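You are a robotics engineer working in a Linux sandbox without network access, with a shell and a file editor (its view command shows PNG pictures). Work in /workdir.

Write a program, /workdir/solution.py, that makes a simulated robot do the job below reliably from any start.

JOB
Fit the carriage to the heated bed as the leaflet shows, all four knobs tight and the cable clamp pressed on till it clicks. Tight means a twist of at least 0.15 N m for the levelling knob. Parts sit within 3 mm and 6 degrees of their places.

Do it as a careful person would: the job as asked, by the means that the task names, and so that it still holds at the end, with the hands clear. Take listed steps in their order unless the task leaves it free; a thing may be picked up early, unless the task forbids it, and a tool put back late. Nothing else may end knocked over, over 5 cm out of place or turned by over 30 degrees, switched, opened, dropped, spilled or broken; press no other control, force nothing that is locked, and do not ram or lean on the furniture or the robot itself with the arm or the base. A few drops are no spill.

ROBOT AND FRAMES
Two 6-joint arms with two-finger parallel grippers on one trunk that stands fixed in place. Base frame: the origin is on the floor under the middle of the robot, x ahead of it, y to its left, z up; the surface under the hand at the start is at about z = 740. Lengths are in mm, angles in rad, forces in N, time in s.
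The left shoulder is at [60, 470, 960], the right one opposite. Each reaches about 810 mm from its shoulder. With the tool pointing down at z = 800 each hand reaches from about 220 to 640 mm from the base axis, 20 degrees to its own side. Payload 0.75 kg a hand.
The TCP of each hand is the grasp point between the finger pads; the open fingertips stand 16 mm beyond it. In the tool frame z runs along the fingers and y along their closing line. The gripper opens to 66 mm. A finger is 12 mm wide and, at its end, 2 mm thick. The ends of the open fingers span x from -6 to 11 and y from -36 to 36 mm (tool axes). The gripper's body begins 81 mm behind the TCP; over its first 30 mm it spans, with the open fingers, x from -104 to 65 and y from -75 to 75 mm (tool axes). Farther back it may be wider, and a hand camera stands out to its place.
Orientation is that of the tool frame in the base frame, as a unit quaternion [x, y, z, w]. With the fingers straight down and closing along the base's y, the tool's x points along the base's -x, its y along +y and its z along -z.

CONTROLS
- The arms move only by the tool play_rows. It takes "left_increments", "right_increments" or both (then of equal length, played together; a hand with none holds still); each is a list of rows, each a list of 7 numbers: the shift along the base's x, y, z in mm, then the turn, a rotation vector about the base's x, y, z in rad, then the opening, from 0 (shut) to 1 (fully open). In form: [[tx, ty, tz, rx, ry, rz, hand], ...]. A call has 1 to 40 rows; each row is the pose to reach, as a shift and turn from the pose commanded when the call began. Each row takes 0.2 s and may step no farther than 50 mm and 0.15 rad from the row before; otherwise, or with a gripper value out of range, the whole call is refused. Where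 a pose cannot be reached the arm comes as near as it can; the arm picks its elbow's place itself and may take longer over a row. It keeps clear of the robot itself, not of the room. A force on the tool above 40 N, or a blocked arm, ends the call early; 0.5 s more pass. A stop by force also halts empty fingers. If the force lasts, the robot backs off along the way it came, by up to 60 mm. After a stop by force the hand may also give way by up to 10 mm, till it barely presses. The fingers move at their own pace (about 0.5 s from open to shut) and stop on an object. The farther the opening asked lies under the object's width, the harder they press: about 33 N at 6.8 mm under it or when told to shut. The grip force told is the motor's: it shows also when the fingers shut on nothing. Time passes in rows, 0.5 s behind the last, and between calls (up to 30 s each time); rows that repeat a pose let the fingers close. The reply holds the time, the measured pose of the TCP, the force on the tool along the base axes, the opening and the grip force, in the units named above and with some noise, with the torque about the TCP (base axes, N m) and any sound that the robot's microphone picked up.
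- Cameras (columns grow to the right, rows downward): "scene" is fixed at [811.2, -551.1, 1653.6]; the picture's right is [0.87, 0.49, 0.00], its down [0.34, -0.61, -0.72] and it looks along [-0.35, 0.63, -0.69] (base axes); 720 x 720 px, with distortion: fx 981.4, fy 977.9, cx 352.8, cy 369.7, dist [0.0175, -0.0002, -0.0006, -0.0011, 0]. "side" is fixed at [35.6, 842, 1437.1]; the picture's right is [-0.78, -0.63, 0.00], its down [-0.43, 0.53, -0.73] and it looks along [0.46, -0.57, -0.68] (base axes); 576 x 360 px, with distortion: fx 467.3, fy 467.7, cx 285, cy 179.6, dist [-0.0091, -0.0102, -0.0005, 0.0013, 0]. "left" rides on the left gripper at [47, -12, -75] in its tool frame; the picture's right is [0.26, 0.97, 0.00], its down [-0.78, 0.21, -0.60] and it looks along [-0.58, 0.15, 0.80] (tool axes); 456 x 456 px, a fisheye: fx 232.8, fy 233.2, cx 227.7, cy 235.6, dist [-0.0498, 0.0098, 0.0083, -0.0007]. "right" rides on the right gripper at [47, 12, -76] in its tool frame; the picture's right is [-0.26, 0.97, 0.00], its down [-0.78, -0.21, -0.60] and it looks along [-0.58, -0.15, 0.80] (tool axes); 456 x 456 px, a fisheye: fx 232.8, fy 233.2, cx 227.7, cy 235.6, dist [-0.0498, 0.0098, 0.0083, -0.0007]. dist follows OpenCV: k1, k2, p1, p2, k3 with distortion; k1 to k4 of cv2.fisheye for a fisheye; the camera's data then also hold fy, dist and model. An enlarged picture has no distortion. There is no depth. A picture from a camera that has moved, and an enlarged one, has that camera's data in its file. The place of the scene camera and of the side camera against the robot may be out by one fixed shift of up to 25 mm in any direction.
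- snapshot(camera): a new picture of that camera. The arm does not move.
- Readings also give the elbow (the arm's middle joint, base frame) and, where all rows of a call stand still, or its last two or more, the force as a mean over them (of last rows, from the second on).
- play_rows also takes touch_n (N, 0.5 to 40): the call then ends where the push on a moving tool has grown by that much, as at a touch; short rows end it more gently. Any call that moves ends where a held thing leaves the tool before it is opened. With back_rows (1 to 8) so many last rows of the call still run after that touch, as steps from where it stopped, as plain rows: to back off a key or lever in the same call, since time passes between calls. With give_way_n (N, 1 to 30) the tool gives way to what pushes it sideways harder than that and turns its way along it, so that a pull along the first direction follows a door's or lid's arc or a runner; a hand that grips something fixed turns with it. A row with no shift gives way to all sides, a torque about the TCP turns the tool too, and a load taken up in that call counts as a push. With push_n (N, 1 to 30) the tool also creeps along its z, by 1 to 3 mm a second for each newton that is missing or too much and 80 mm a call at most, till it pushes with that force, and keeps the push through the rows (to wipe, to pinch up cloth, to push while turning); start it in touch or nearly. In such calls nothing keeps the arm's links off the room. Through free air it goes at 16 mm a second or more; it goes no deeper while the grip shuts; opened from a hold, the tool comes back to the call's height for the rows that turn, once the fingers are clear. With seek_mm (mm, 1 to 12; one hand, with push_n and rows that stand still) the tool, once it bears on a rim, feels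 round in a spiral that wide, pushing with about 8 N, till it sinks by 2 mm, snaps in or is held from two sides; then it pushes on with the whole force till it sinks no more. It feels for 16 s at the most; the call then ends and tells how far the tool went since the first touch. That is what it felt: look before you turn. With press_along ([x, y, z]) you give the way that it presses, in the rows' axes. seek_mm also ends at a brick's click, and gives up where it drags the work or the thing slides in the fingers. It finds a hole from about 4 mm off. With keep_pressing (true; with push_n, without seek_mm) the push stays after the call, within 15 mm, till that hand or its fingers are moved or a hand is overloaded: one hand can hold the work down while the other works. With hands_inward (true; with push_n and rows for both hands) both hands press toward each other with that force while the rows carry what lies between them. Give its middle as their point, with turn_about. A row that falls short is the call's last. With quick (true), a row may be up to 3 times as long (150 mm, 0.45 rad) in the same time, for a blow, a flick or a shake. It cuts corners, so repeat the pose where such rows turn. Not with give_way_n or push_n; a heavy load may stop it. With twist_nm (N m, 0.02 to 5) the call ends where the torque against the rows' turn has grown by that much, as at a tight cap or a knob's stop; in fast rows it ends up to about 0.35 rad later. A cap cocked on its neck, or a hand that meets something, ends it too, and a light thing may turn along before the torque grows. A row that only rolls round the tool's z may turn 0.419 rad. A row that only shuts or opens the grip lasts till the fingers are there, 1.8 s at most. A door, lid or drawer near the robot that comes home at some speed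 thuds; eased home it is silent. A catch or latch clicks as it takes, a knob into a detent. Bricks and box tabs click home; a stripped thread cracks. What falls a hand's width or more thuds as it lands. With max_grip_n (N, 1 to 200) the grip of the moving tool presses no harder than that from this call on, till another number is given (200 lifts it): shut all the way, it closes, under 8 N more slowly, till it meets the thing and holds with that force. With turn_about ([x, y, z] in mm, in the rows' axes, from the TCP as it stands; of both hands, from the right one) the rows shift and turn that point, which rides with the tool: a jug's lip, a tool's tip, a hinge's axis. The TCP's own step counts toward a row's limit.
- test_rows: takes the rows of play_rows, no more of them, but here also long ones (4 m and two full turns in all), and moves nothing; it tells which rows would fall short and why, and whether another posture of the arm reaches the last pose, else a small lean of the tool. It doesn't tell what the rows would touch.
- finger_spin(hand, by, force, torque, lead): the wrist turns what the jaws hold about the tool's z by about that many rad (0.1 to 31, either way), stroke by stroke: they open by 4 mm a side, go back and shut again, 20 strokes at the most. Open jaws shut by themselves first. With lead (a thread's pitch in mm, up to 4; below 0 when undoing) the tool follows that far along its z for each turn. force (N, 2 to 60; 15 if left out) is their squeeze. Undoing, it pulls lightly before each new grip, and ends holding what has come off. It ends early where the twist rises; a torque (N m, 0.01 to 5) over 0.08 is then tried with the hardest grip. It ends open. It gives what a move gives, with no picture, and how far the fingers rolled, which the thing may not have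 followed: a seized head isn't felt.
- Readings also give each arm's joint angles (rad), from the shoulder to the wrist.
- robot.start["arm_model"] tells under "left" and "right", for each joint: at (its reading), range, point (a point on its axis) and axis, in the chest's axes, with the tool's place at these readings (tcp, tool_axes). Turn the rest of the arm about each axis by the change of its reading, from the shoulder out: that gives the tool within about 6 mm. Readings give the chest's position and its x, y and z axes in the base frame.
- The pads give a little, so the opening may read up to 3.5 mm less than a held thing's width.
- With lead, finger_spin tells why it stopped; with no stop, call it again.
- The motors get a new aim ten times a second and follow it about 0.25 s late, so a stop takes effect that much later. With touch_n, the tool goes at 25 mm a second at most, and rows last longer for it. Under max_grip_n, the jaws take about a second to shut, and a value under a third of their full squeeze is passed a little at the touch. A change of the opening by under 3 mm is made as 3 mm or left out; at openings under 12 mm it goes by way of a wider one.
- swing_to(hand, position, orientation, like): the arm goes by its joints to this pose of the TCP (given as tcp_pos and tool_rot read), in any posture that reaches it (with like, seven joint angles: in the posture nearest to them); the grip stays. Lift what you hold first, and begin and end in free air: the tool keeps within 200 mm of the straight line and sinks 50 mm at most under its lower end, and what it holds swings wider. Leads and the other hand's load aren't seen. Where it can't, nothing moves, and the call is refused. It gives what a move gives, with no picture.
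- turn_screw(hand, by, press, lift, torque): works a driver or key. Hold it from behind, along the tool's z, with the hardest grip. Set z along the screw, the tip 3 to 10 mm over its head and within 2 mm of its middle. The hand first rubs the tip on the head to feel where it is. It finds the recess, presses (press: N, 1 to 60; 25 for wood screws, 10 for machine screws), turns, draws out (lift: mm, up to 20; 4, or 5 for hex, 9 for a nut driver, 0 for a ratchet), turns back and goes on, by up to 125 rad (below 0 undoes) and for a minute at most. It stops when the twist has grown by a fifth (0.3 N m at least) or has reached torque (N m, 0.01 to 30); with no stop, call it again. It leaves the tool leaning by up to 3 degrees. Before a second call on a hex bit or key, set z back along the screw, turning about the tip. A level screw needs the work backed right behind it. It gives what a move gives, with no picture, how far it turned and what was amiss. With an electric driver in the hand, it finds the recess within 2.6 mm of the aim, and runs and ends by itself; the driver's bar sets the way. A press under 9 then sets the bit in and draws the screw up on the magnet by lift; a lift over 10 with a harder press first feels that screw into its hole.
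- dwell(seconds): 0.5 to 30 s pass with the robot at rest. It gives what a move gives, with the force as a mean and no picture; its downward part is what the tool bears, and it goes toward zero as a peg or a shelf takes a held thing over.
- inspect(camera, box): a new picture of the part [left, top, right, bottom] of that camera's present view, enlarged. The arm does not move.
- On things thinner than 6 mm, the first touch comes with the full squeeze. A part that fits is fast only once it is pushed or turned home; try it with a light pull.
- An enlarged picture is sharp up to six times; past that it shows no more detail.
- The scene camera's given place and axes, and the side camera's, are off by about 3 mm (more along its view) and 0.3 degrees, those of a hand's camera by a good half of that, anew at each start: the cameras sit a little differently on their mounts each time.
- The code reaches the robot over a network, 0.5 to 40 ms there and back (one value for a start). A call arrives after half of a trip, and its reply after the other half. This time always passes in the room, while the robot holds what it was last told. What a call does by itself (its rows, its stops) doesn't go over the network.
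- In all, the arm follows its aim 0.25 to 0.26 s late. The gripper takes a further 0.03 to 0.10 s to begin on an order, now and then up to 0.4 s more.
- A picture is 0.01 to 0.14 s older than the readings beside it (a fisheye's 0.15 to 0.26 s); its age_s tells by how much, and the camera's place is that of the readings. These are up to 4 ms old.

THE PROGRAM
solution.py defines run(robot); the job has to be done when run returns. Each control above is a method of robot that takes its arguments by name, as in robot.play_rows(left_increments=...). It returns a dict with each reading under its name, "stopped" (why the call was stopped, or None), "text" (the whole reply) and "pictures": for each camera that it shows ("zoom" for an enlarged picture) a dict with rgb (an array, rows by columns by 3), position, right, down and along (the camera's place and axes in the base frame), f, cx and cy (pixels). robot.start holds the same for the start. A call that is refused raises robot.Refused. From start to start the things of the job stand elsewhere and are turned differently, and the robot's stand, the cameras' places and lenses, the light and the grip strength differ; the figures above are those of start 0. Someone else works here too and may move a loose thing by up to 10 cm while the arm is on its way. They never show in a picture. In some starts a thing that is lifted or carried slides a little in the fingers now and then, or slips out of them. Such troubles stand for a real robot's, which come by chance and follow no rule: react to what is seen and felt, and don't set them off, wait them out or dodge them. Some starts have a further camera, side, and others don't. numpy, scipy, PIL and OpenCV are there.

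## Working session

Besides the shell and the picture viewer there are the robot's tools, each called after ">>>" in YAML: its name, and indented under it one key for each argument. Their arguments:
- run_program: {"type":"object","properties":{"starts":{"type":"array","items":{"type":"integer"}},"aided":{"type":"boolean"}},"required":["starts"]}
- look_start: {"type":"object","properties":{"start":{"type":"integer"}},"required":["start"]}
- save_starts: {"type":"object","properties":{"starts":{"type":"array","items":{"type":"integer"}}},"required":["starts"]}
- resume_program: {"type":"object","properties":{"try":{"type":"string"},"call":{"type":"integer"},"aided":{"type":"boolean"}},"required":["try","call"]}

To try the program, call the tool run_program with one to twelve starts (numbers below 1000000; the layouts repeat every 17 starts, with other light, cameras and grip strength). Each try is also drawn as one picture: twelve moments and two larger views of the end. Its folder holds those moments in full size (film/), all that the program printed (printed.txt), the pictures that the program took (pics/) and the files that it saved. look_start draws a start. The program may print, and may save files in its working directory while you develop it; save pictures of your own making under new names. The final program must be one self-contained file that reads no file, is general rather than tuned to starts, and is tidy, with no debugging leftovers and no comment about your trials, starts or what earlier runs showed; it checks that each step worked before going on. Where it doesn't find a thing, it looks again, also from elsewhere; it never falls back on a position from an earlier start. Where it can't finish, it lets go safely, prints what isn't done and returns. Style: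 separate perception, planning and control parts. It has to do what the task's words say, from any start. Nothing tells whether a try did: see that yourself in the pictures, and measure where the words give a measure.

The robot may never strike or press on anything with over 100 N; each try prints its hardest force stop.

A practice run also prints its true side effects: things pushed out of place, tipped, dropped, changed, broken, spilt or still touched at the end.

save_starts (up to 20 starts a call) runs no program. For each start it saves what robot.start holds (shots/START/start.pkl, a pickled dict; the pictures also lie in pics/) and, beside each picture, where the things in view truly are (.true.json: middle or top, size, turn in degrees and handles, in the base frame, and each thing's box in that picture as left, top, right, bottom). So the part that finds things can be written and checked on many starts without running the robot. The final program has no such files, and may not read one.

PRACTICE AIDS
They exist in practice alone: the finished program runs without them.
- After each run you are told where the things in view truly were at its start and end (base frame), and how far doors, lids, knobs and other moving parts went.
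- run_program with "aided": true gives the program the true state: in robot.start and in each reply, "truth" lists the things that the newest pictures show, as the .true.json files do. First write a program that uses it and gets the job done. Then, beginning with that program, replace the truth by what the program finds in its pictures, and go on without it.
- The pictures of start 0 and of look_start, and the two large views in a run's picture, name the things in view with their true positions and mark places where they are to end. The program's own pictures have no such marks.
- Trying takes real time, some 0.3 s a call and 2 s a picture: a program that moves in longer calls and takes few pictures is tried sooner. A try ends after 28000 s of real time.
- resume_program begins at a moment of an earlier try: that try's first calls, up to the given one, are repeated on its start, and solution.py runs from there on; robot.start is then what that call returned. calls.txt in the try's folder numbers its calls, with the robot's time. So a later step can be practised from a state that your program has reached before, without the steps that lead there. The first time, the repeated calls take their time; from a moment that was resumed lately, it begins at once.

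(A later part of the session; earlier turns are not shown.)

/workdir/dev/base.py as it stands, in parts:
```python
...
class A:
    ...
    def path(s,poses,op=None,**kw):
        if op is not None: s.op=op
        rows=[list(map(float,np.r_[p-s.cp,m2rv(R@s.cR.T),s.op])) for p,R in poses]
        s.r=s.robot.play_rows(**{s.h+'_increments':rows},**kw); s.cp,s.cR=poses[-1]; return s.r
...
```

>>> run_program:
  starts: [107,108,109,110,111,112,113,114,115,116,117,118]
  aided: false

```text
start 107: the program ran to its end; ended at 1443 s after 1131 calls; force stops 0; side effects: none; picture: runs/042_start107/film.png
truly, at the start (base frame, mm): heated bed middle [443.0, 281.0, 758.0], turned -92.0 degrees; bed carriage middle [427.0, 555.0, 752.0], turned -91.0 degrees; silicone spacer middle [334.0, 125.0, 749.0], turned -115.0 degrees; silicone spacer middle [336.0, 70.0, 749.0], turned -125.0 degrees; silicone spacer middle [402.0, -9.0, 749.0], turned -102.0 degrees; silicone spacer middle [303.0, 6.0, 749.0], turned -80.0 degrees; cable clamp middle [444.0, -44.0, 747.0], turned -107.0 degrees; levelling knob middle [423.0, 143.0, 747.0], turned -82.0 degrees; levelling knob middle [426.0, 55.0, 747.0], turned -57.0 degrees; levelling knob middle [595.0, 231.0, 747.0], turned -110.0 degrees; levelling knob middle [511.0, 135.0, 747.0], turned -85.0 degrees; terminal block middle [370.0, -280.0, 750.0], turned -90.0 degrees; plug-in relay middle [370.0, -335.0, 751.0], turned -90.0 degrees; leaflet middle [752.0, 155.0, 873.0], turned -93.0 degrees; plug-in relay middle [370.0, -390.0, 751.0], turned -90.0 degrees; main board middle [490.0, -370.0, 752.0], turned -90.0 degrees
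truly, at the end (base frame, mm): heated bed middle [434.0, 286.0, 758.0], turned -93.0 degrees; bed carriage middle [421.0, 287.0, 773.0], turned -93.0 degrees; silicone spacer middle [489.0, 211.0, 752.0], turned -160.0 degrees; silicone spacer middle [353.0, 364.0, 752.0], turned 48.0 degrees; silicone spacer middle [497.0, 355.0, 752.0], turned 19.0 degrees; silicone spacer middle [346.0, 220.0, 752.0], turned 100.0 degrees; cable clamp middle [499.0, 283.0, 750.0], turned -93.0 degrees; levelling knob middle [354.0, 363.0, 772.0], turned 45.0 degrees; levelling knob middle [345.0, 219.0, 772.0], turned 69.0 degrees; levelling knob middle [497.0, 355.0, 772.0], turned 95.0 degrees; levelling knob middle [489.0, 211.0, 772.0], turned 20.0 degrees; plug-in relay middle [370.0, -390.0, 751.0], turned -90.0 degrees; plug-in relay middle [370.0, -335.0, 751.0], turned -90.0 degrees; terminal block middle [370.0, -280.0, 750.0], turned -90.0 degrees; main board middle [490.0, -370.0, 752.0], turned -90.0 degrees; controller casing middle [490.0, -530.0, 769.0], turned -90.0 degrees
The carriage is fitted.

start 108: the program ran to its end; ended at 1442 s after 1190 calls; force stops 0; side effects: none; picture: runs/042_start108/film.png
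truly, at the start (base frame, mm): heated bed middle [474.0, 298.0, 758.0], turned -82.0 degrees; bed carriage middle [491.0, 553.0, 752.0], turned -81.0 degrees; silicone spacer middle [396.0, 85.0, 749.0], turned -70.0 degrees; silicone spacer middle [291.0, 104.0, 749.0], turned -95.0 degrees; silicone spacer middle [446.0, 34.0, 749.0], turned -82.0 degrees; silicone spacer middle [329.0, -11.0, 749.0], turned -71.0 degrees; cable clamp middle [475.0, -76.0, 747.0], turned -78.0 degrees; levelling knob middle [357.0, 157.0, 747.0], turned -78.0 degrees; levelling knob middle [432.0, 139.0, 747.0], turned -121.0 degrees; levelling knob middle [584.0, 101.0, 747.0], turned -85.0 degrees; levelling knob middle [512.0, 26.0, 747.0], turned -88.0 degrees; terminal block middle [370.0, -280.0, 750.0], turned -90.0 degrees; plug-in relay middle [370.0, -335.0, 751.0], turned -90.0 degrees; leaflet middle [741.0, 235.0, 873.0], turned -96.0 degrees
truly, at the end (base frame, mm): heated bed middle [463.0, 303.0, 758.0], turned -85.0 degrees; bed carriage middle [450.0, 302.0, 773.0], turned -85.0 degrees; silicone spacer middle [528.0, 236.0, 752.0], turned -111.0 degrees; silicone spacer middle [372.0, 368.0, 752.0], turned 59.0 degrees; silicone spacer middle [515.0, 379.0, 752.0], turned -139.0 degrees; silicone spacer middle [384.0, 223.0, 752.0], turned 117.0 degrees; cable clamp middle [527.0, 308.0, 750.0], turned -85.0 degrees; levelling knob middle [372.0, 367.0, 772.0], turned 44.0 degrees; levelling knob middle [516.0, 379.0, 772.0], turned 69.0 degrees; levelling knob middle [527.0, 236.0, 772.0], turned -123.0 degrees; levelling knob middle [384.0, 224.0, 772.0], turned 141.0 degrees; plug-in relay middle [370.0, -390.0, 751.0], turned -90.0 degrees; plug-in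 relay middle [370.0, -335.0, 751.0], turned -90.0 degrees; terminal block middle [370.0, -280.0, 750.0], turned -90.0 degrees; main board middle [490.0, -370.0, 752.0], turned -90.0 degrees; controller casing middle [490.0, -530.0, 769.0], turned -90.0 degrees
The carriage is fitted.

start 109: the program ran to its end; ended at 1478 s after 1116 calls; force stops 0; side effects: none; picture: runs/042_start109/film.png
truly, at the start (base frame, mm): heated bed middle [422.0, 272.0, 758.0], turned -86.0 degrees; bed carriage middle [390.0, 538.0, 752.0], turned -114.0 degrees; silicone spacer middle [386.0, 110.0, 749.0], turned -86.0 degrees; silicone spacer middle [340.0, 91.0, 749.0], turned -78.0 degrees; silicone spacer middle [445.0, -37.0, 749.0], turned -69.0 degrees; silicone spacer middle [307.0, -59.0, 749.0], turned -102.0 degrees; cable clamp middle [542.0, -39.0, 747.0], turned -60.0 degrees; levelling knob middle [434.0, 122.0, 747.0], turned -78.0 degrees; levelling knob middle [434.0, 44.0, 747.0], turned -78.0 degrees; levelling knob middle [551.0, 103.0, 747.0], turned -79.0 degrees; levelling knob middle [494.0, 28.0, 747.0], turned -87.0 degrees; terminal block middle [370.0, -280.0, 750.0], turned -90.0 degrees; plug-in relay middle [370.0, -335.0, 751.0], turned -90.0 degrees; leaflet middle [732.0, 183.0, 873.0], turned -80.0 degrees; plug-in relay middle [370.0, -390.0, 751.0], turned -90.0 degrees; main board middle [490.0, -370.0, 752.0], turned -90.0 degrees
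truly, at the end (base frame, mm): heated bed middle [415.0, 281.0, 758.0], turned -88.0 degrees; bed carriage middle [402.0, 280.0, 773.0], turned -88.0 degrees; silicone spacer middle [477.0, 212.0, 752.0], turned -129.0 degrees; silicone spacer middle [328.0, 350.0, 752.0], turned 97.0 degrees; silicone spacer middle [472.0, 355.0, 752.0], turned 24.0 degrees; silicone spacer middle [334.0, 206.0, 752.0], turned 126.0 degrees; cable clamp middle [480.0, 284.0, 750.0], turned -88.0 degrees; levelling knob middle [477.0, 212.0, 772.0], turned 43.0 degrees; levelling knob middle [328.0, 350.0, 772.0], turned 26.0 degrees; levelling knob middle [471.0, 355.0, 772.0], turned -23.0 degrees; levelling knob middle [333.0, 206.0, 772.0], turned 143.0 degrees; plug-in relay middle [370.0, -390.0, 751.0], turned -90.0 degrees; plug-in relay middle [370.0, -335.0, 751.0], turned -90.0 degrees; terminal block middle [370.0, -280.0, 750.0], turned -90.0 degrees; main board middle [490.0, -370.0, 752.0], turned -90.0 degrees; controller casing middle [490.0, -530.0, 769.0], turned -90.0 degrees
The carriage is fitted.

start 110: the program ran to its end; ended at 1495 s after 1218 calls; force stops 0; side effects: none; picture: runs/042_start110/film.png
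truly, at the start (base frame, mm): heated bed middle [480.0, 286.0, 758.0], turned -109.0 degrees; bed carriage middle [480.0, 548.0, 752.0], turned -125.0 degrees; silicone spacer middle [310.0, 183.0, 749.0], turned -118.0 degrees; silicone spacer middle [492.0, 103.0, 749.0], turned -87.0 degrees; silicone spacer middle [308.0, 38.0, 749.0], turned -109.0 degrees; silicone spacer middle [345.0, 37.0, 749.0], turned -99.0 degrees; cable clamp middle [523.0, -73.0, 747.0], turned -63.0 degrees; levelling knob middle [424.0, 106.0, 747.0], turned -84.0 degrees; levelling knob middle [450.0, 43.0, 747.0], turned -99.0 degrees; levelling knob middle [585.0, 121.0, 747.0], turned -66.0 degrees; levelling knob middle [525.0, 24.0, 747.0], turned -92.0 degrees; terminal block middle [370.0, -280.0, 750.0], turned -90.0 degrees; plug-in relay middle [370.0, -335.0, 751.0], turned -90.0 degrees; plug-in relay middle [370.0, -390.0, 751.0], turned -90.0 degrees; main board middle [490.0, -370.0, 752.0], turned -90.0 degrees
truly, at the end (base frame, mm): heated bed middle [471.0, 289.0, 758.0], turned -111.0 degrees; bed carriage middle [459.0, 293.0, 773.0], turned -111.0 degrees; silicone spacer middle [417.0, 387.0, 752.0], turned 64.0 degrees; silicone spacer middle [500.0, 201.0, 752.0], turned -133.0 degrees; silicone spacer middle [366.0, 253.0, 752.0], turned 60.0 degrees; silicone spacer middle [551.0, 335.0, 752.0], turned 137.0 degrees; cable clamp middle [531.0, 266.0, 750.0], turned -111.0 degrees; levelling knob middle [417.0, 387.0, 772.0], turned 50.0 degrees; levelling knob middle [551.0, 335.0, 772.0], turned 80.0 degrees; levelling knob middle [500.0, 201.0, 772.0], turned -128.0 degrees; levelling knob middle [366.0, 252.0, 772.0], turned 120.0 degrees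; plug-in relay middle [370.0, -390.0, 751.0], turned -90.0 degrees; plug-in relay middle [370.0, -335.0, 751.0], turned -90.0 degrees; terminal block middle [370.0, -280.0, 750.0], turned -90.0 degrees; main board middle [490.0, -370.0, 752.0], turned -90.0 degrees; controller casing middle [490.0, -530.0, 769.0], turned -90.0 degrees
The carriage is fitted.

start 111: the program ran to its end; ended at 1424 s after 1116 calls; force stops 0; side effects: none; picture: runs/042_start111/film.png
truly, at the start (base frame, mm): heated bed middle [421.0, 270.0, 758.0], turned -96.0 degrees; bed carriage middle [425.0, 541.0, 752.0], turned -73.0 degrees; silicone spacer middle [314.0, 137.0, 749.0], turned -69.0 degrees; silicone spacer middle [314.0, 91.0, 749.0], turned -64.0 degrees; silicone spacer middle [421.0, -15.0, 749.0], turned -75.0 degrees; silicone spacer middle [383.0, 67.0, 749.0], turned -61.0 degrees; cable clamp middle [514.0, 29.0, 747.0], turned -110.0 degrees; levelling knob middle [424.0, 116.0, 747.0], turned -76.0 degrees; levelling knob middle [437.0, 59.0, 747.0], turned -89.0 degrees; levelling knob middle [500.0, 119.0, 747.0], turned -94.0 degrees; levelling knob middle [562.0, 115.0, 747.0], turned -110.0 degrees; leaflet middle [759.0, 292.0, 873.0], turned -77.0 degrees; terminal block middle [370.0, -280.0, 750.0], turned -90.0 degrees; plug-in relay middle [370.0, -335.0, 751.0], turned -90.0 degrees
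truly, at the end (base frame, mm): heated bed middle [416.0, 273.0, 758.0], turned -99.0 degrees; bed carriage middle [404.0, 274.0, 773.0], turned -98.0 degrees; silicone spacer middle [343.0, 356.0, 752.0], turned 103.0 degrees; silicone spacer middle [486.0, 335.0, 752.0], turned -166.0 degrees; silicone spacer middle [322.0, 214.0, 752.0], turned 160.0 degrees; silicone spacer middle [464.0, 193.0, 752.0], turned -116.0 degrees; cable clamp middle [480.0, 263.0, 750.0], turned -99.0 degrees; levelling knob middle [343.0, 356.0, 772.0], turned 60.0 degrees; levelling knob middle [321.0, 214.0, 772.0], turned 33.0 degrees; levelling knob middle [464.0, 193.0, 772.0], turned -167.0 degrees; levelling knob middle [485.0, 335.0, 772.0], turned -61.0 degrees; plug-in relay middle [370.0, -390.0, 751.0], turned -90.0 degrees; plug-in relay middle [370.0, -335.0, 751.0], turned -90.0 degrees; terminal block middle [370.0, -280.0, 750.0], turned -90.0 degrees; main board middle [490.0, -370.0, 752.0], turned -90.0 degrees; controller casing middle [490.0, -530.0, 769.0], turned -90.0 degrees
The carriage is fitted.

start 112: the program ran to its end; ended at 1494 s after 1190 calls; force stops 0; side effects: none; picture: runs/042_start112/film.png
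truly, at the start (base frame, mm): heated bed middle [413.0, 277.0, 758.0], turned -88.0 degrees; bed carriage middle [376.0, 536.0, 752.0], turned -95.0 degrees; silicone spacer middle [339.0, 129.0, 749.0], turned -60.0 degrees; silicone spacer middle [309.0, 39.0, 749.0], turned -115.0 degrees; silicone spacer middle [395.0, 2.0, 749.0], turned -74.0 degrees; silicone spacer middle [369.0, 91.0, 749.0], turned -108.0 degrees; cable clamp middle [515.0, -19.0, 747.0], turned -106.0 degrees; levelling knob middle [432.0, 105.0, 747.0], turned -93.0 degrees; levelling knob middle [452.0, 36.0, 747.0], turned -81.0 degrees; levelling knob middle [590.0, 237.0, 747.0], turned -71.0 degrees; levelling knob middle [604.0, 72.0, 747.0], turned -54.0 degrees; terminal block middle [370.0, -280.0, 750.0], turned -90.0 degrees; plug-in relay middle [370.0, -335.0, 751.0], turned -90.0 degrees
truly, at the end (base frame, mm): heated bed middle [402.0, 282.0, 758.0], turned -90.0 degrees; bed carriage middle [388.0, 282.0, 773.0], turned -90.0 degrees; silicone spacer middle [461.0, 210.0, 752.0], turned -112.0 degrees; silicone spacer middle [461.0, 354.0, 752.0], turned 156.0 degrees; silicone spacer middle [317.0, 210.0, 752.0], turned 112.0 degrees; silicone spacer middle [317.0, 355.0, 752.0], turned 53.0 degrees; cable clamp middle [467.0, 282.0, 750.0], turned -90.0 degrees; levelling knob middle [461.0, 210.0, 772.0], turned 19.0 degrees; levelling knob middle [461.0, 354.0, 772.0], turned 127.0 degrees; levelling knob middle [317.0, 354.0, 772.0], turned 47.0 degrees; levelling knob middle [317.0, 210.0, 772.0], turned 164.0 degrees; plug-in relay middle [370.0, -390.0, 751.0], turned -90.0 degrees; plug-in relay middle [370.0, -335.0, 751.0], turned -90.0 degrees;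 terminal block middle [370.0, -280.0, 750.0], turned -90.0 degrees; main board middle [490.0, -370.0, 752.0], turned -90.0 degrees; controller casing middle [490.0, -530.0, 769.0], turned -90.0 degrees
The carriage is fitted.

start 113: the program ran to its end; ended at 1546 s after 1201 calls; force stops 0; side effects: none; picture: runs/042_start113/film.png
truly, at the start (base frame, mm): heated bed middle [416.0, 296.0, 758.0], turned -101.0 degrees; bed carriage middle [398.0, 541.0, 752.0], turned -102.0 degrees; silicone spacer middle [497.0, 68.0, 749.0], turned -92.0 degrees; silicone spacer middle [352.0, 57.0, 749.0], turned -83.0 degrees; silicone spacer middle [418.0, 7.0, 749.0], turned -113.0 degrees; silicone spacer middle [291.0, -67.0, 749.0], turned -77.0 degrees; cable clamp middle [593.0, -49.0, 747.0], turned -125.0 degrees; levelling knob middle [433.0, 110.0, 747.0], turned -76.0 degrees; levelling knob middle [421.0, 53.0, 747.0], turned -88.0 degrees; levelling knob middle [628.0, 143.0, 747.0], turned -74.0 degrees; levelling knob middle [552.0, 118.0, 747.0], turned -86.0 degrees; terminal block middle [370.0, -280.0, 750.0], turned -90.0 degrees; plug-in relay middle [370.0, -335.0, 751.0], turned -90.0 degrees; plug-in relay middle [370.0, -390.0, 751.0], turned -90.0 degrees; main board middle [490.0, -370.0, 752.0], turned -90.0 degrees
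truly, at the end (base frame, mm): heated bed middle [408.0, 298.0, 758.0], turned -102.0 degrees; bed carriage middle [396.0, 300.0, 773.0], turned -102.0 degrees; silicone spacer middle [451.0, 215.0, 752.0], turned -125.0 degrees; silicone spacer middle [341.0, 387.0, 752.0], turned 100.0 degrees; silicone spacer middle [481.0, 356.0, 752.0], turned 22.0 degrees; silicone spacer middle [311.0, 246.0, 752.0], turned 146.0 degrees; cable clamp middle [472.0, 284.0, 750.0], turned -102.0 degrees; levelling knob middle [451.0, 215.0, 772.0], turned -109.0 degrees; levelling knob middle [310.0, 246.0, 772.0], turned 60.0 degrees; levelling knob middle [481.0, 356.0, 772.0], turned -38.0 degrees; levelling knob middle [341.0, 387.0, 772.0], turned 61.0 degrees; plug-in relay middle [370.0, -390.0, 751.0], turned -90.0 degrees; plug-in relay middle [370.0, -335.0, 751.0], turned -90.0 degrees; terminal block middle [370.0, -280.0, 750.0], turned -90.0 degrees; main board middle [490.0, -370.0, 752.0], turned -90.0 degrees; controller casing middle [490.0, -530.0, 769.0], turned -90.0 degrees
carriage: the arm was stopped on its way
The carriage is fitted.

start 114: the program ran to its end; ended at 1410 s after 1117 calls; force stops 0; side effects: none; picture: runs/042_start114/film.png
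truly, at the start (base frame, mm): heated bed middle [426.0, 304.0, 758.0], turned -87.0 degrees; bed carriage middle [436.0, 539.0, 752.0], turned -99.0 degrees; silicone spacer middle [369.0, 101.0, 749.0], turned -67.0 degrees; silicone spacer middle [364.0, 40.0, 749.0], turned -88.0 degrees; silicone spacer middle [301.0, -17.0, 749.0], turned -66.0 degrees; silicone spacer middle [374.0, -74.0, 749.0], turned -73.0 degrees; cable clamp middle [409.0, -21.0, 747.0], turned -83.0 degrees; levelling knob middle [415.0, 105.0, 747.0], turned -91.0 degrees; levelling knob middle [314.0, 156.0, 747.0], turned -103.0 degrees; levelling knob middle [525.0, 139.0, 747.0], turned -60.0 degrees; levelling knob middle [477.0, 67.0, 747.0], turned -84.0 degrees; terminal block middle [370.0, -280.0, 750.0], turned -90.0 degrees; plug-in relay middle [370.0, -335.0, 751.0], turned -90.0 degrees; leaflet middle [714.0, 203.0, 873.0], turned -81.0 degrees
truly, at the end (base frame, mm): heated bed middle [418.0, 311.0, 758.0], turned -90.0 degrees; bed carriage middle [404.0, 311.0, 773.0], turned -90.0 degrees; silicone spacer middle [478.0, 239.0, 752.0], turned -112.0 degrees; silicone spacer middle [333.0, 383.0, 752.0], turned 53.0 degrees; silicone spacer middle [478.0, 382.0, 752.0], turned -157.0 degrees; silicone spacer middle [333.0, 239.0, 752.0], turned -157.0 degrees; cable clamp middle [483.0, 311.0, 750.0], turned -90.0 degrees; levelling knob middle [477.0, 383.0, 772.0], turned 97.0 degrees; levelling knob middle [333.0, 383.0, 772.0], turned 26.0 degrees; levelling knob middle [477.0, 239.0, 772.0], turned 45.0 degrees; levelling knob middle [333.0, 239.0, 772.0], turned 58.0 degrees; plug-in relay middle [370.0, -390.0, 751.0], turned -90.0 degrees; plug-in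 relay middle [370.0, -335.0, 751.0], turned -90.0 degrees; terminal block middle [370.0, -280.0, 750.0], turned -90.0 degrees; main board middle [490.0, -370.0, 752.0], turned -90.0 degrees; controller casing middle [490.0, -530.0, 769.0], turned -90.0 degrees
The carriage is fitted.

start 115: the program ran to its end; ended at 1337 s after 1042 calls; force stops 0; side effects: none; picture: runs/042_start115/film.png
truly, at the start (base frame, mm): heated bed middle [492.0, 277.0, 758.0], turned -87.0 degrees; bed carriage middle [481.0, 513.0, 752.0], turned -109.0 degrees; silicone spacer middle [388.0, 155.0, 749.0], turned -122.0 degrees; silicone spacer middle [319.0, 51.0, 749.0], turned -96.0 degrees; silicone spacer middle [303.0, 128.0, 749.0], turned -55.0 degrees; silicone spacer middle [424.0, -56.0, 749.0], turned -112.0 degrees; cable clamp middle [501.0, 51.0, 747.0], turned -60.0 degrees; levelling knob middle [339.0, 174.0, 747.0], turned -89.0 degrees; levelling knob middle [426.0, 79.0, 747.0], turned -119.0 degrees; levelling knob middle [523.0, 119.0, 747.0], turned -84.0 degrees; levelling knob middle [586.0, 89.0, 747.0], turned -63.0 degrees; terminal block middle [370.0, -280.0, 750.0], turned -90.0 degrees; plug-in relay middle [370.0, -335.0, 751.0], turned -90.0 degrees
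truly, at the end (base frame, mm): heated bed middle [489.0, 280.0, 758.0], turned -87.0 degrees; bed carriage middle [477.0, 278.0, 773.0], turned -87.0 degrees; silicone spacer middle [552.0, 212.0, 752.0], turned -154.0 degrees; silicone spacer middle [544.0, 355.0, 752.0], turned -155.0 degrees; silicone spacer middle [401.0, 347.0, 752.0], turned 103.0 degrees; silicone spacer middle [409.0, 204.0, 752.0], turned 155.0 degrees; cable clamp middle [554.0, 284.0, 750.0], turned -87.0 degrees; levelling knob middle [400.0, 347.0, 772.0], turned 34.0 degrees; levelling knob middle [409.0, 203.0, 772.0], turned 21.0 degrees; levelling knob middle [552.0, 211.0, 772.0], turned 24.0 degrees; levelling knob middle [544.0, 355.0, 772.0], turned -4.0 degrees; plug-in relay middle [370.0, -390.0, 751.0], turned -90.0 degrees; plug-in relay middle [370.0, -335.0, 751.0], turned -90.0 degrees; terminal block middle [370.0, -280.0, 750.0], turned -90.0 degrees; main board middle [490.0, -370.0, 752.0], turned -90.0 degrees; controller casing middle [490.0, -530.0, 769.0], turned -90.0 degrees
The carriage is fitted.

start 116: the program ran to its end; ended at 1412 s after 1062 calls; force stops 0; side effects: none; picture: runs/042_start116/film.png
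truly, at the start (base frame, mm): heated bed middle [488.0, 266.0, 758.0], turned -91.0 degrees; bed carriage middle [434.0, 550.0, 752.0], turned -108.0 degrees; silicone spacer middle [287.0, 135.0, 749.0], turned -95.0 degrees; silicone spacer middle [393.0, 145.0, 749.0], turned -102.0 degrees; silicone spacer middle [366.0, 1.0, 749.0], turned -59.0 degrees; silicone spacer middle [307.0, 86.0, 749.0], turned -109.0 degrees; cable clamp middle [530.0, -53.0, 747.0], turned -113.0 degrees; levelling knob middle [345.0, 156.0, 747.0], turned -77.0 degrees; levelling knob middle [419.0, 15.0, 747.0], turned -90.0 degrees; levelling knob middle [426.0, 94.0, 747.0], turned -105.0 degrees; levelling knob middle [533.0, 9.0, 747.0], turned -102.0 degrees; terminal block middle [370.0, -280.0, 750.0], turned -90.0 degrees; plug-in relay middle [370.0, -335.0, 751.0], turned -90.0 degrees; plug-in relay middle [370.0, -390.0, 751.0], turned -90.0 degrees; main board middle [490.0, -370.0, 752.0], turned -90.0 degrees
truly, at the end (base frame, mm): heated bed middle [485.0, 268.0, 758.0], turned -93.0 degrees; bed carriage middle [472.0, 268.0, 773.0], turned -93.0 degrees; silicone spacer middle [404.0, 344.0, 752.0], turned 105.0 degrees; silicone spacer middle [541.0, 193.0, 752.0], turned -159.0 degrees; silicone spacer middle [398.0, 200.0, 752.0], turned 109.0 degrees; silicone spacer middle [547.0, 337.0, 752.0], turned 155.0 degrees; cable clamp middle [550.0, 265.0, 750.0], turned -93.0 degrees; levelling knob middle [403.0, 344.0, 772.0], turned 67.0 degrees; levelling knob middle [397.0, 200.0, 772.0], turned 78.0 degrees; levelling knob middle [541.0, 193.0, 772.0], turned 7.0 degrees; levelling knob middle [547.0, 337.0, 772.0], turned -41.0 degrees; plug-in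 relay middle [370.0, -390.0, 751.0], turned -90.0 degrees; plug-in relay middle [370.0, -335.0, 751.0], turned -90.0 degrees; terminal block middle [370.0, -280.0, 750.0], turned -90.0 degrees; main board middle [490.0, -370.0, 752.0], turned -90.0 degrees; controller casing middle [490.0, -530.0, 769.0], turned -90.0 degrees
The carriage is fitted.

start 117: the program ran to its end; ended at 1441 s after 1112 calls; force stops 0; side effects: none; picture: runs/042_start117/film.png
truly, at the start (base frame, mm): heated bed middle [413.0, 300.0, 758.0], turned -79.0 degrees; bed carriage middle [461.0, 560.0, 752.0], turned -108.0 degrees; silicone spacer middle [306.0, 114.0, 749.0], turned -102.0 degrees; silicone spacer middle [372.0, 70.0, 749.0], turned -86.0 degrees; silicone spacer middle [300.0, 33.0, 749.0], turned -85.0 degrees; silicone spacer middle [434.0, -12.0, 749.0], turned -97.0 degrees; cable clamp middle [534.0, -30.0, 747.0], turned -112.0 degrees; levelling knob middle [434.0, 120.0, 747.0], turned -78.0 degrees; levelling knob middle [428.0, 46.0, 747.0], turned -98.0 degrees; levelling knob middle [573.0, 188.0, 747.0], turned -89.0 degrees; levelling knob middle [507.0, 53.0, 747.0], turned -117.0 degrees; terminal block middle [370.0, -280.0, 750.0], turned -90.0 degrees; plug-in relay middle [370.0, -335.0, 751.0], turned -90.0 degrees; plug-in relay middle [370.0, -390.0, 751.0], turned -90.0 degrees; main board middle [490.0, -370.0, 752.0], turned -90.0 degrees
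truly, at the end (base frame, mm): heated bed middle [402.0, 304.0, 758.0], turned -81.0 degrees; bed carriage middle [389.0, 302.0, 773.0], turned -81.0 degrees; silicone spacer middle [307.0, 362.0, 752.0], turned 64.0 degrees; silicone spacer middle [472.0, 242.0, 752.0], turned -142.0 degrees; silicone spacer middle [450.0, 384.0, 752.0], turned -167.0 degrees; silicone spacer middle [329.0, 220.0, 752.0], turned 175.0 degrees; cable clamp middle [466.0, 314.0, 750.0], turned -81.0 degrees; levelling knob middle [307.0, 362.0, 772.0], turned 26.0 degrees; levelling knob middle [329.0, 220.0, 772.0], turned 35.0 degrees; levelling knob middle [471.0, 242.0, 772.0], turned -68.0 degrees; levelling knob middle [450.0, 384.0, 772.0], turned -20.0 degrees; plug-in relay middle [370.0, -390.0, 751.0], turned -90.0 degrees; plug-in relay middle [370.0, -335.0, 751.0], turned -90.0 degrees; terminal block middle [370.0, -280.0, 750.0], turned -90.0 degrees; main board middle [490.0, -370.0, 752.0], turned -90.0 degrees; controller casing middle [490.0, -530.0, 769.0], turned -90.0 degrees
The carriage is fitted.

start 118: the program ran to its end; ended at 1491 s after 1200 calls; force stops 1, the hardest at 40 N; side effects: none; picture: runs/042_start118/film.png
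truly, at the start (base frame, mm): heated bed middle [472.0, 296.0, 758.0], turned -98.0 degrees; bed carriage middle [481.0, 538.0, 752.0], turned -83.0 degrees; silicone spacer middle [314.0, 170.0, 749.0], turned -112.0 degrees; silicone spacer middle [354.0, 66.0, 749.0], turned -120.0 degrees; silicone spacer middle [440.0, -43.0, 749.0], turned -109.0 degrees; silicone spacer middle [300.0, -11.0, 749.0], turned -120.0 degrees; cable clamp middle [478.0, 55.0, 747.0], turned -87.0 degrees; levelling knob middle [421.0, 110.0, 747.0], turned -86.0 degrees; levelling knob middle [410.0, 23.0, 747.0], turned -109.0 degrees; levelling knob middle [541.0, 113.0, 747.0], turned -98.0 degrees; levelling knob middle [604.0, 112.0, 747.0], turned -102.0 degrees; terminal block middle [370.0, -280.0, 750.0], turned -90.0 degrees; plug-in relay middle [370.0, -335.0, 751.0], turned -90.0 degrees; leaflet middle [796.0, 363.0, 873.0], turned -82.0 degrees
truly, at the end (base frame, mm): heated bed middle [478.0, 299.0, 758.0], turned -99.0 degrees; bed carriage middle [464.0, 301.0, 773.0], turned -99.0 degrees; silicone spacer middle [525.0, 219.0, 752.0], turned -168.0 degrees; silicone spacer middle [404.0, 383.0, 752.0], turned 53.0 degrees; silicone spacer middle [546.0, 361.0, 752.0], turned -2.0 degrees; silicone spacer middle [383.0, 241.0, 752.0], turned 71.0 degrees; cable clamp middle [542.0, 289.0, 750.0], turned -99.0 degrees; levelling knob middle [404.0, 383.0, 772.0], turned 53.0 degrees; levelling knob middle [383.0, 241.0, 772.0], turned 5.0 degrees; levelling knob middle [525.0, 219.0, 772.0], turned -168.0 degrees; levelling knob middle [547.0, 361.0, 772.0], turned -52.0 degrees; plug-in relay middle [370.0, -390.0, 751.0], turned -90.0 degrees; plug-in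 relay middle [370.0, -335.0, 751.0], turned -90.0 degrees; terminal block middle [370.0, -280.0, 750.0], turned -90.0 degrees; main board middle [490.0, -370.0, 752.0], turned -90.0 degrees; controller casing middle [490.0, -530.0, 769.0], turned -90.0 degrees
cable clamp: the bed is not where it was seen
The carriage is fitted.
```

```bash
cd /workdir && md5sum solution.py dev/versions/v2.py && cat > dev/where.py <<'EOF'
import glob,json,os,sys
run,a,b=sys.argv[1],int(sys.argv[2]),int(sys.argv[3])
for f in sorted(glob.glob(f'/workdir/runs/{run}/pics/*.json'),key=lambda f:int(os.path.basename(f).split('_')[0])):
    n=int(os.path.basename(f).split('_')[0])
    if a<=n<=b and 'zoom' not in f: d=json.load(open(f)); print(n,[int(x) for x in d['position']],end='; ')
print()
EOF
python3 dev/where.py 042_start118 50 400; python3 dev/where.py 042_start113 480 720; awk '{print $1,$2,$4}' runs/042_start118/calls.txt | sed -n 56,190p | tr '\n' ';'
```

```text
9897e1a0ec0588a51638113c91e5d03d  solution.py
9897e1a0ec0588a51638113c91e5d03d  dev/versions/v2.py
55 [318, 474, 1026]; 59 [367, 165, 987]; 71 [276, 59, 1025]; 77 [296, 81, 977]; 81 [425, 77, 973]; 87 [449, 357, 992]; 93 [280, 259, 1026]; 96 [447, 443, 993]; 100 [430, 43, 886]; 118 [486, 286, 888]; 132 [487, 283, 852]; 137 [497, 283, 894]; 148 [502, 281, 858]; 188 [500, 281, 851]; 195 [502, 279, 895]; 208 [500, 278, 860]; 241 [498, 279, 848]; 249 [505, 280, 897]; 268 [375, 277, 1042]; 272 [317, 473, 1025]; 275 [368, 165, 987]; 278 [275, 58, 1026]; 282 [506, 289, 902]; 285 [444, 437, 890]; 302 [507, 281, 895]; 312 [508, 281, 858]; 338 [505, 283, 842]; 344 [505, 283, 889]; 348 [504, 284, 889]; 366 [503, 286, 890]; 371 [273, 164, 890]; 393 [500, 249, 894]; 400 [501, 250, 880]; 
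503 [453, 314, 865]; 510 [456, 314, 888]; 520 [455, 314, 877]; 552 [454, 316, 833]; 557 [455, 316, 888]; 561 [242, -74, 886]; 579 [360, 275, 892]; 589 [360, 275, 881]; 620 [358, 277, 839]; 625 [359, 276, 888]; 630 [352, 540, 899]; 631 [352, 540, 899]; 648 [353, 540, 900]; 657 [381, 279, 1045]; 661 [320, 480, 1026]; 664 [373, 165, 987]; 667 [281, 59, 1024]; 671 [360, 295, 908]; 672 [360, 295, 908]; 673 [360, 295, 908]; 676 [359, 286, 899]; 677 [359, 286, 899]; 678 [359, 286, 899]; 681 [398, 248, 898]; 682 [398, 248, 898]; 683 [398, 248, 898]; 687 [378, 336, 900]; 688 [378, 336, 900]; 689 [378, 336, 900]; 692 [362, 347, 890]; 693 [362, 347, 890]; 712 [360, 342, 902]; 715 [364, 289, 900]; 716 [364, 289, 900]; 
56 110.8 dwell;57 110.9 snapshot;58 111.2 inspect;59 111.3 inspect;60 115.6 play_rows;61 116.6 dwell;62 116.7 snapshot;63 124.4 play_rows;64 125.5 dwell;65 125.5 snapshot;66 126.0 inspect;67 135.0 play_rows;68 137.5 play_rows;69 138.5 dwell;70 138.5 snapshot;71 139.2 inspect;72 139.8 inspect;73 148.3 play_rows;74 149.3 dwell;75 149.3 snapshot;76 154.1 play_rows;77 155.1 dwell;78 155.1 snapshot;79 162.0 play_rows;80 163.0 dwell;81 163.0 snapshot;82 163.1 inspect;83 164.9 play_rows;84 166.4 play_rows;85 167.8 play_rows;86 168.9 play_rows;87 169.8 play_rows;88 170.7 play_rows;89 171.6 play_rows;90 172.9 play_rows;91 174.7 play_rows;92 175.7 dwell;93 175.7 inspect;94 180.8 play_rows;95 181.9 dwell;96 181.9 inspect;97 181.9 snapshot;98 183.6 play_rows;99 185.1 play_rows;100 186.6 play_rows;101 188.1 play_rows;102 189.6 play_rows;103 191.2 play_rows;104 192.3 play_rows;105 193.4 play_rows;106 194.3 play_rows;107 195.2 play_rows;108 196.2 dwell;109 196.2 inspect;110 196.3 snapshot;111 197.7 play_rows;112 199.2 play_rows;113 200.2 dwell;114 200.2 inspect;115 200.2 snapshot;116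 201.8 play_rows;117 203.4 play_rows;118 204.9 play_rows;119 206.4 play_rows;120 207.5 play_rows;121 208.4 play_rows;122 209.3 play_rows;123 210.3 dwell;124 210.3 inspect;125 210.4 snapshot;126 211.2 swing_to;127 211.9 swing_to;128 212.6 swing_to;129 213.3 swing_to;130 214.0 swing_to;131 214.8 swing_to;132 215.5 swing_to;133 216.2 swing_to;134 216.9 swing_to;135 217.7 swing_to;136 218.4 swing_to;137 219.1 swing_to;138 219.8 swing_to;139 220.5 swing_to;140 221.2 swing_to;141 222.0 swing_to;142 222.7 swing_to;143 223.4 swing_to;144 224.1 swing_to;145 224.8 swing_to;146 225.6 swing_to;147 226.3 swing_to;148 227.0 swing_to;149 227.7 swing_to;150 228.4 swing_to;151 229.2 swing_to;152 229.9 swing_to;153 230.6 swing_to;154 231.3 swing_to;155 232.0 swing_to;156 232.8 swing_to;157 233.5 swing_to;158 234.2 swing_to;159 234.9 swing_to;160 235.9 dwell;161 235.9 inspect;162 236.0 snapshot;163 237.6 play_rows;164 238.6 dwell;165 238.6 inspect;166 239.7 play_rows;167 240.7 dwell;168 240.7 inspect;169 240.8 snapshot;170 242.4 play_rows;171 243.9 play_rows;172 245.4 play_rows;173 246.9 play_rows;174 248.4 play_rows;175 249.9 play_rows;176 251.2 play_rows;177 252.4 play_rows;178 253.3 play_rows;179 254.3 dwell;180 254.3 inspect;181 254.3 snapshot;182 255.1 swing_to;183 255.8 swing_to;184 256.6 swing_to;185 257.3 swing_to;186 258.0 swing_to;187 258.7 swing_to;188 259.4 swing_to;189 260.1 swing_to;190 260.9 swing_to;
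```

View /workdir/runs/042_start118/film.png

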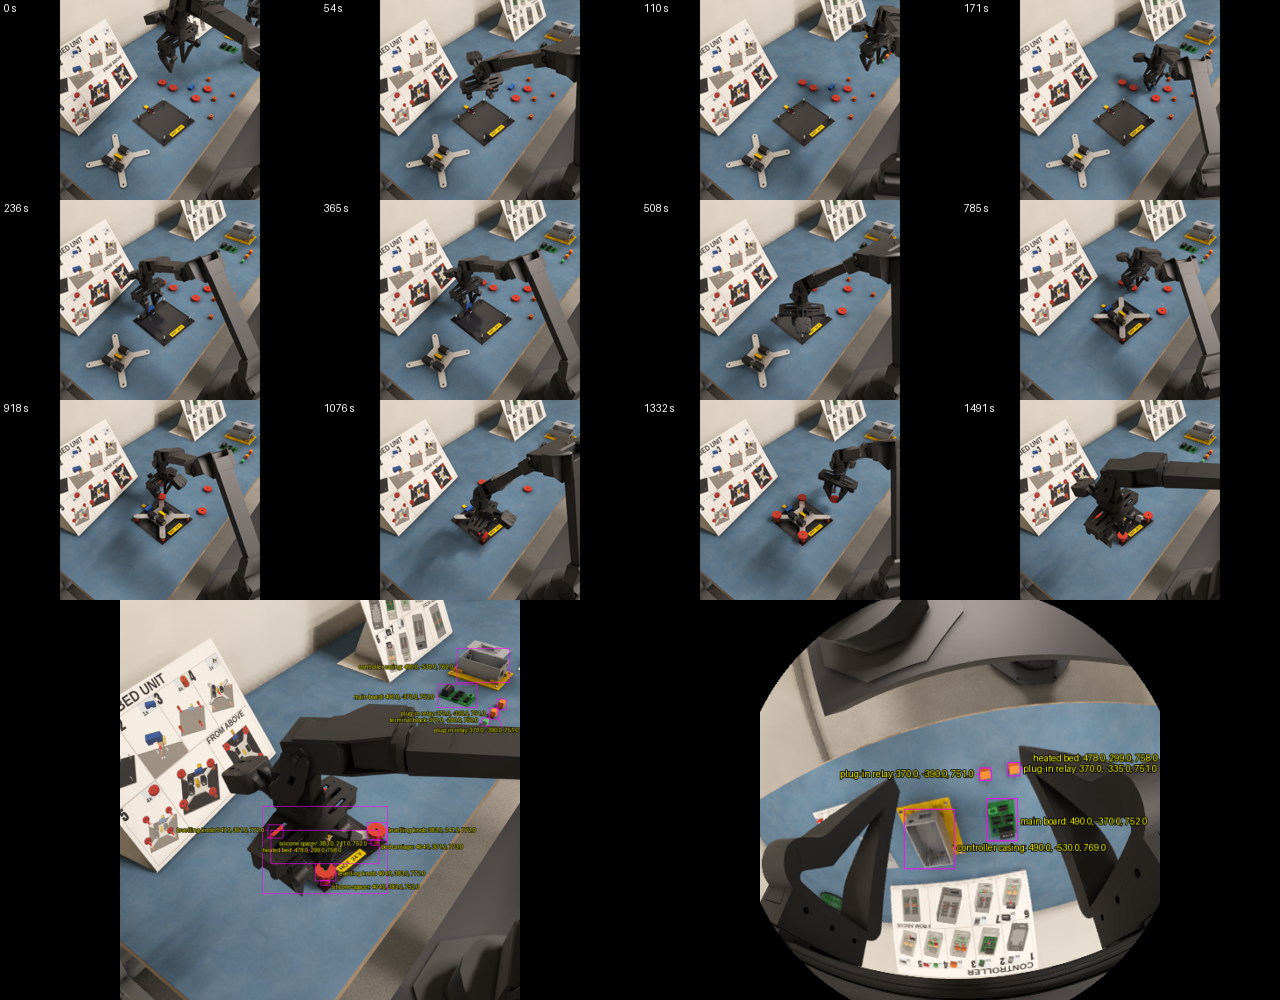

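```bash
cd /workdir && md5sum solution.py dev/versions/v2.py && wc -l solution.py && ls && ls -d */042_* 2>/dev/null | head -20; cat dev/pics.py; cat dev/where.py
```

```text
9897e1a0ec0588a51638113c91e5d03d  solution.py
9897e1a0ec0588a51638113c91e5d03d  dev/versions/v2.py
1768 solution.py
build.sh
dev
m.py
pics
runs
shots
solution.py
src
start0
v
runs/042_start107
runs/042_start108
runs/042_start109
runs/042_start110
runs/042_start111
runs/042_start112
runs/042_start113
runs/042_start114
runs/042_start115
runs/042_start116
runs/042_start117
runs/042_start118
import glob,cv2,numpy as np,sys,re,os
sys.path.insert(0,'/workdir/dev')
from plot import grid
run=sys.argv[1]; cols=int(sys.argv[2]); size=int(sys.argv[3]); want=sys.argv[4:]
fs={int(os.path.basename(f).split('_')[0]):f for f in glob.glob(f'/workdir/runs/{run}/pics/*.png')}
ns=[]
for w in want:
    if '-' in w: a,b=map(int,w.split('-')); ns+=[n for n in sorted(fs) if a<=n<=b]
    else: ns.append(int(w))
ims=[]
for n in ns:
    im=cv2.resize(cv2.imread(fs[n]),(size,size),interpolation=cv2.INTER_AREA)
    for c,t in (((255,255,255),3),((0,0,0),1)): cv2.putText(im,os.path.basename(fs[n])[:-4],(4,16),0,.5,c,t)
    ims.append(im)
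grid(ims,cols,'/workdir/v/a.png')
import glob,json,os,sys
run,a,b=sys.argv[1],int(sys.argv[2]),int(sys.argv[3])
for f in sorted(glob.glob(f'/workdir/runs/{run}/pics/*.json'),key=lambda f:int(os.path.basename(f).split('_')[0])):
    n=int(os.path.basename(f).split('_')[0])
    if a<=n<=b and 'zoom' not in f: d=json.load(open(f)); print(n,[int(x) for x in d['position']],end='; ')
print()
```

```bash
cd /workdir && for d in $(find . -maxdepth 2 -type d -name '042_*' | sort); do echo "== $d"; cat $d/printed.txt; done
```

```text
== ./runs/042_start107
The carriage is fitted.
== ./runs/042_start108
The carriage is fitted.
== ./runs/042_start109
The carriage is fitted.
== ./runs/042_start110
The carriage is fitted.
== ./runs/042_start111
The carriage is fitted.
== ./runs/042_start112
The carriage is fitted.
== ./runs/042_start113
carriage: the arm was stopped on its way
The carriage is fitted.
== ./runs/042_start114
The carriage is fitted.
== ./runs/042_start115
The carriage is fitted.
== ./runs/042_start116
The carriage is fitted.
== ./runs/042_start117
The carriage is fitted.
== ./runs/042_start118
cable clamp: the bed is not where it was seen
The carriage is fitted.
```

```bash
cd /workdir && python3 dev/pics.py 042_start113 4 360 630-720 && python3 dev/where.py 042_start113 600 760 && sed -n '630,700p' runs/042_start113/calls.txt | cut -c1-220; ls runs/042_start113
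```

```text
620 [358, 277, 839]; 625 [359, 276, 888]; 630 [352, 540, 899]; 631 [352, 540, 899]; 648 [353, 540, 900]; 657 [381, 279, 1045]; 661 [320, 480, 1026]; 664 [373, 165, 987]; 667 [281, 59, 1024]; 671 [360, 295, 908]; 672 [360, 295, 908]; 673 [360, 295, 908]; 676 [359, 286, 899]; 677 [359, 286, 899]; 678 [359, 286, 899]; 681 [398, 248, 898]; 682 [398, 248, 898]; 683 [398, 248, 898]; 687 [378, 336, 900]; 688 [378, 336, 900]; 689 [378, 336, 900]; 692 [362, 347, 890]; 693 [362, 347, 890]; 712 [360, 342, 902]; 715 [364, 289, 900]; 716 [364, 289, 900]; 721 [365, 289, 888]; 722 [365, 289, 888]; 751 [365, 290, 863]; 752 [365, 290, 863]; 757 [366, 290, 894]; 758 [366, 290, 894]; 
630 745.4 s snapshot
631 745.6 s snapshot
632 749.7 s play_rows
633 750.7 s dwell
634 750.7 s snapshot
635 750.9 s snapshot
636 751.1 s snapshot
637 758.2 s play_rows
638 759.2 s dwell
639 759.2 s snapshot
640 759.4 s snapshot
641 759.6 s snapshot
642 763.5 s play_rows
643 764.5 s dwell
644 764.6 s snapshot
645 764.6 s snapshot
646 766.4 s play_rows
647 767.9 s play_rows
648 769.2 s play_rows
649 770.4 s play_rows
650 771.3 s play_rows
651 772.2 s play_rows
652 773.1 s play_rows
653 774.1 s play_rows
654 775.0 s play_rows
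655 775.9 s play_rows
656 776.9 s play_rows
657 777.8 s play_rows
658 778.7 s play_rows
659 779.6 s play_rows
660 780.6 s play_rows
661 782.1 s play_rows
662 783.8 s play_rows
663 784.9 s dwell
664 784.9 s snapshot
665 787.1 s play_rows
666 788.1 s dwell
667 788.1 s snapshot
668 788.1 s snapshot
669 789.6 s play_rows
670 790.7 s play_rows
671 791.6 s play_rows
672 792.6 s dwell
673 792.6 s snapshot
674 792.7 s snapshot
675 793.5 s swing_to
676 794.2 s swing_to
677 795.0 s swing_to
678 795.7 s swing_to
679 796.4 s swing_to
680 797.2 s swing_to
681 797.9 s swing_to
682 798.6 s swing_to
683 799.4 s swing_to
684 800.1 s swing_to
685 800.8 s swing_to
686 801.6 s swing_to
687 802.3 s swing_to
688 803.0 s swing_to
689 803.8 s swing_to
690 804.5 s swing_to
691 805.2 s swing_to
692 806.0 s swing_to
693 806.7 s swing_to
694 807.4 s swing_to
695 808.1 s swing_to
696 808.9 s swing_to
697 809.8 s play_rows
698 810.8 s play_rows
699 811.7 s play_rows
700 812.6 s play_rows
calls.txt
film
film.png
pics
printed.txt
solution.py
```

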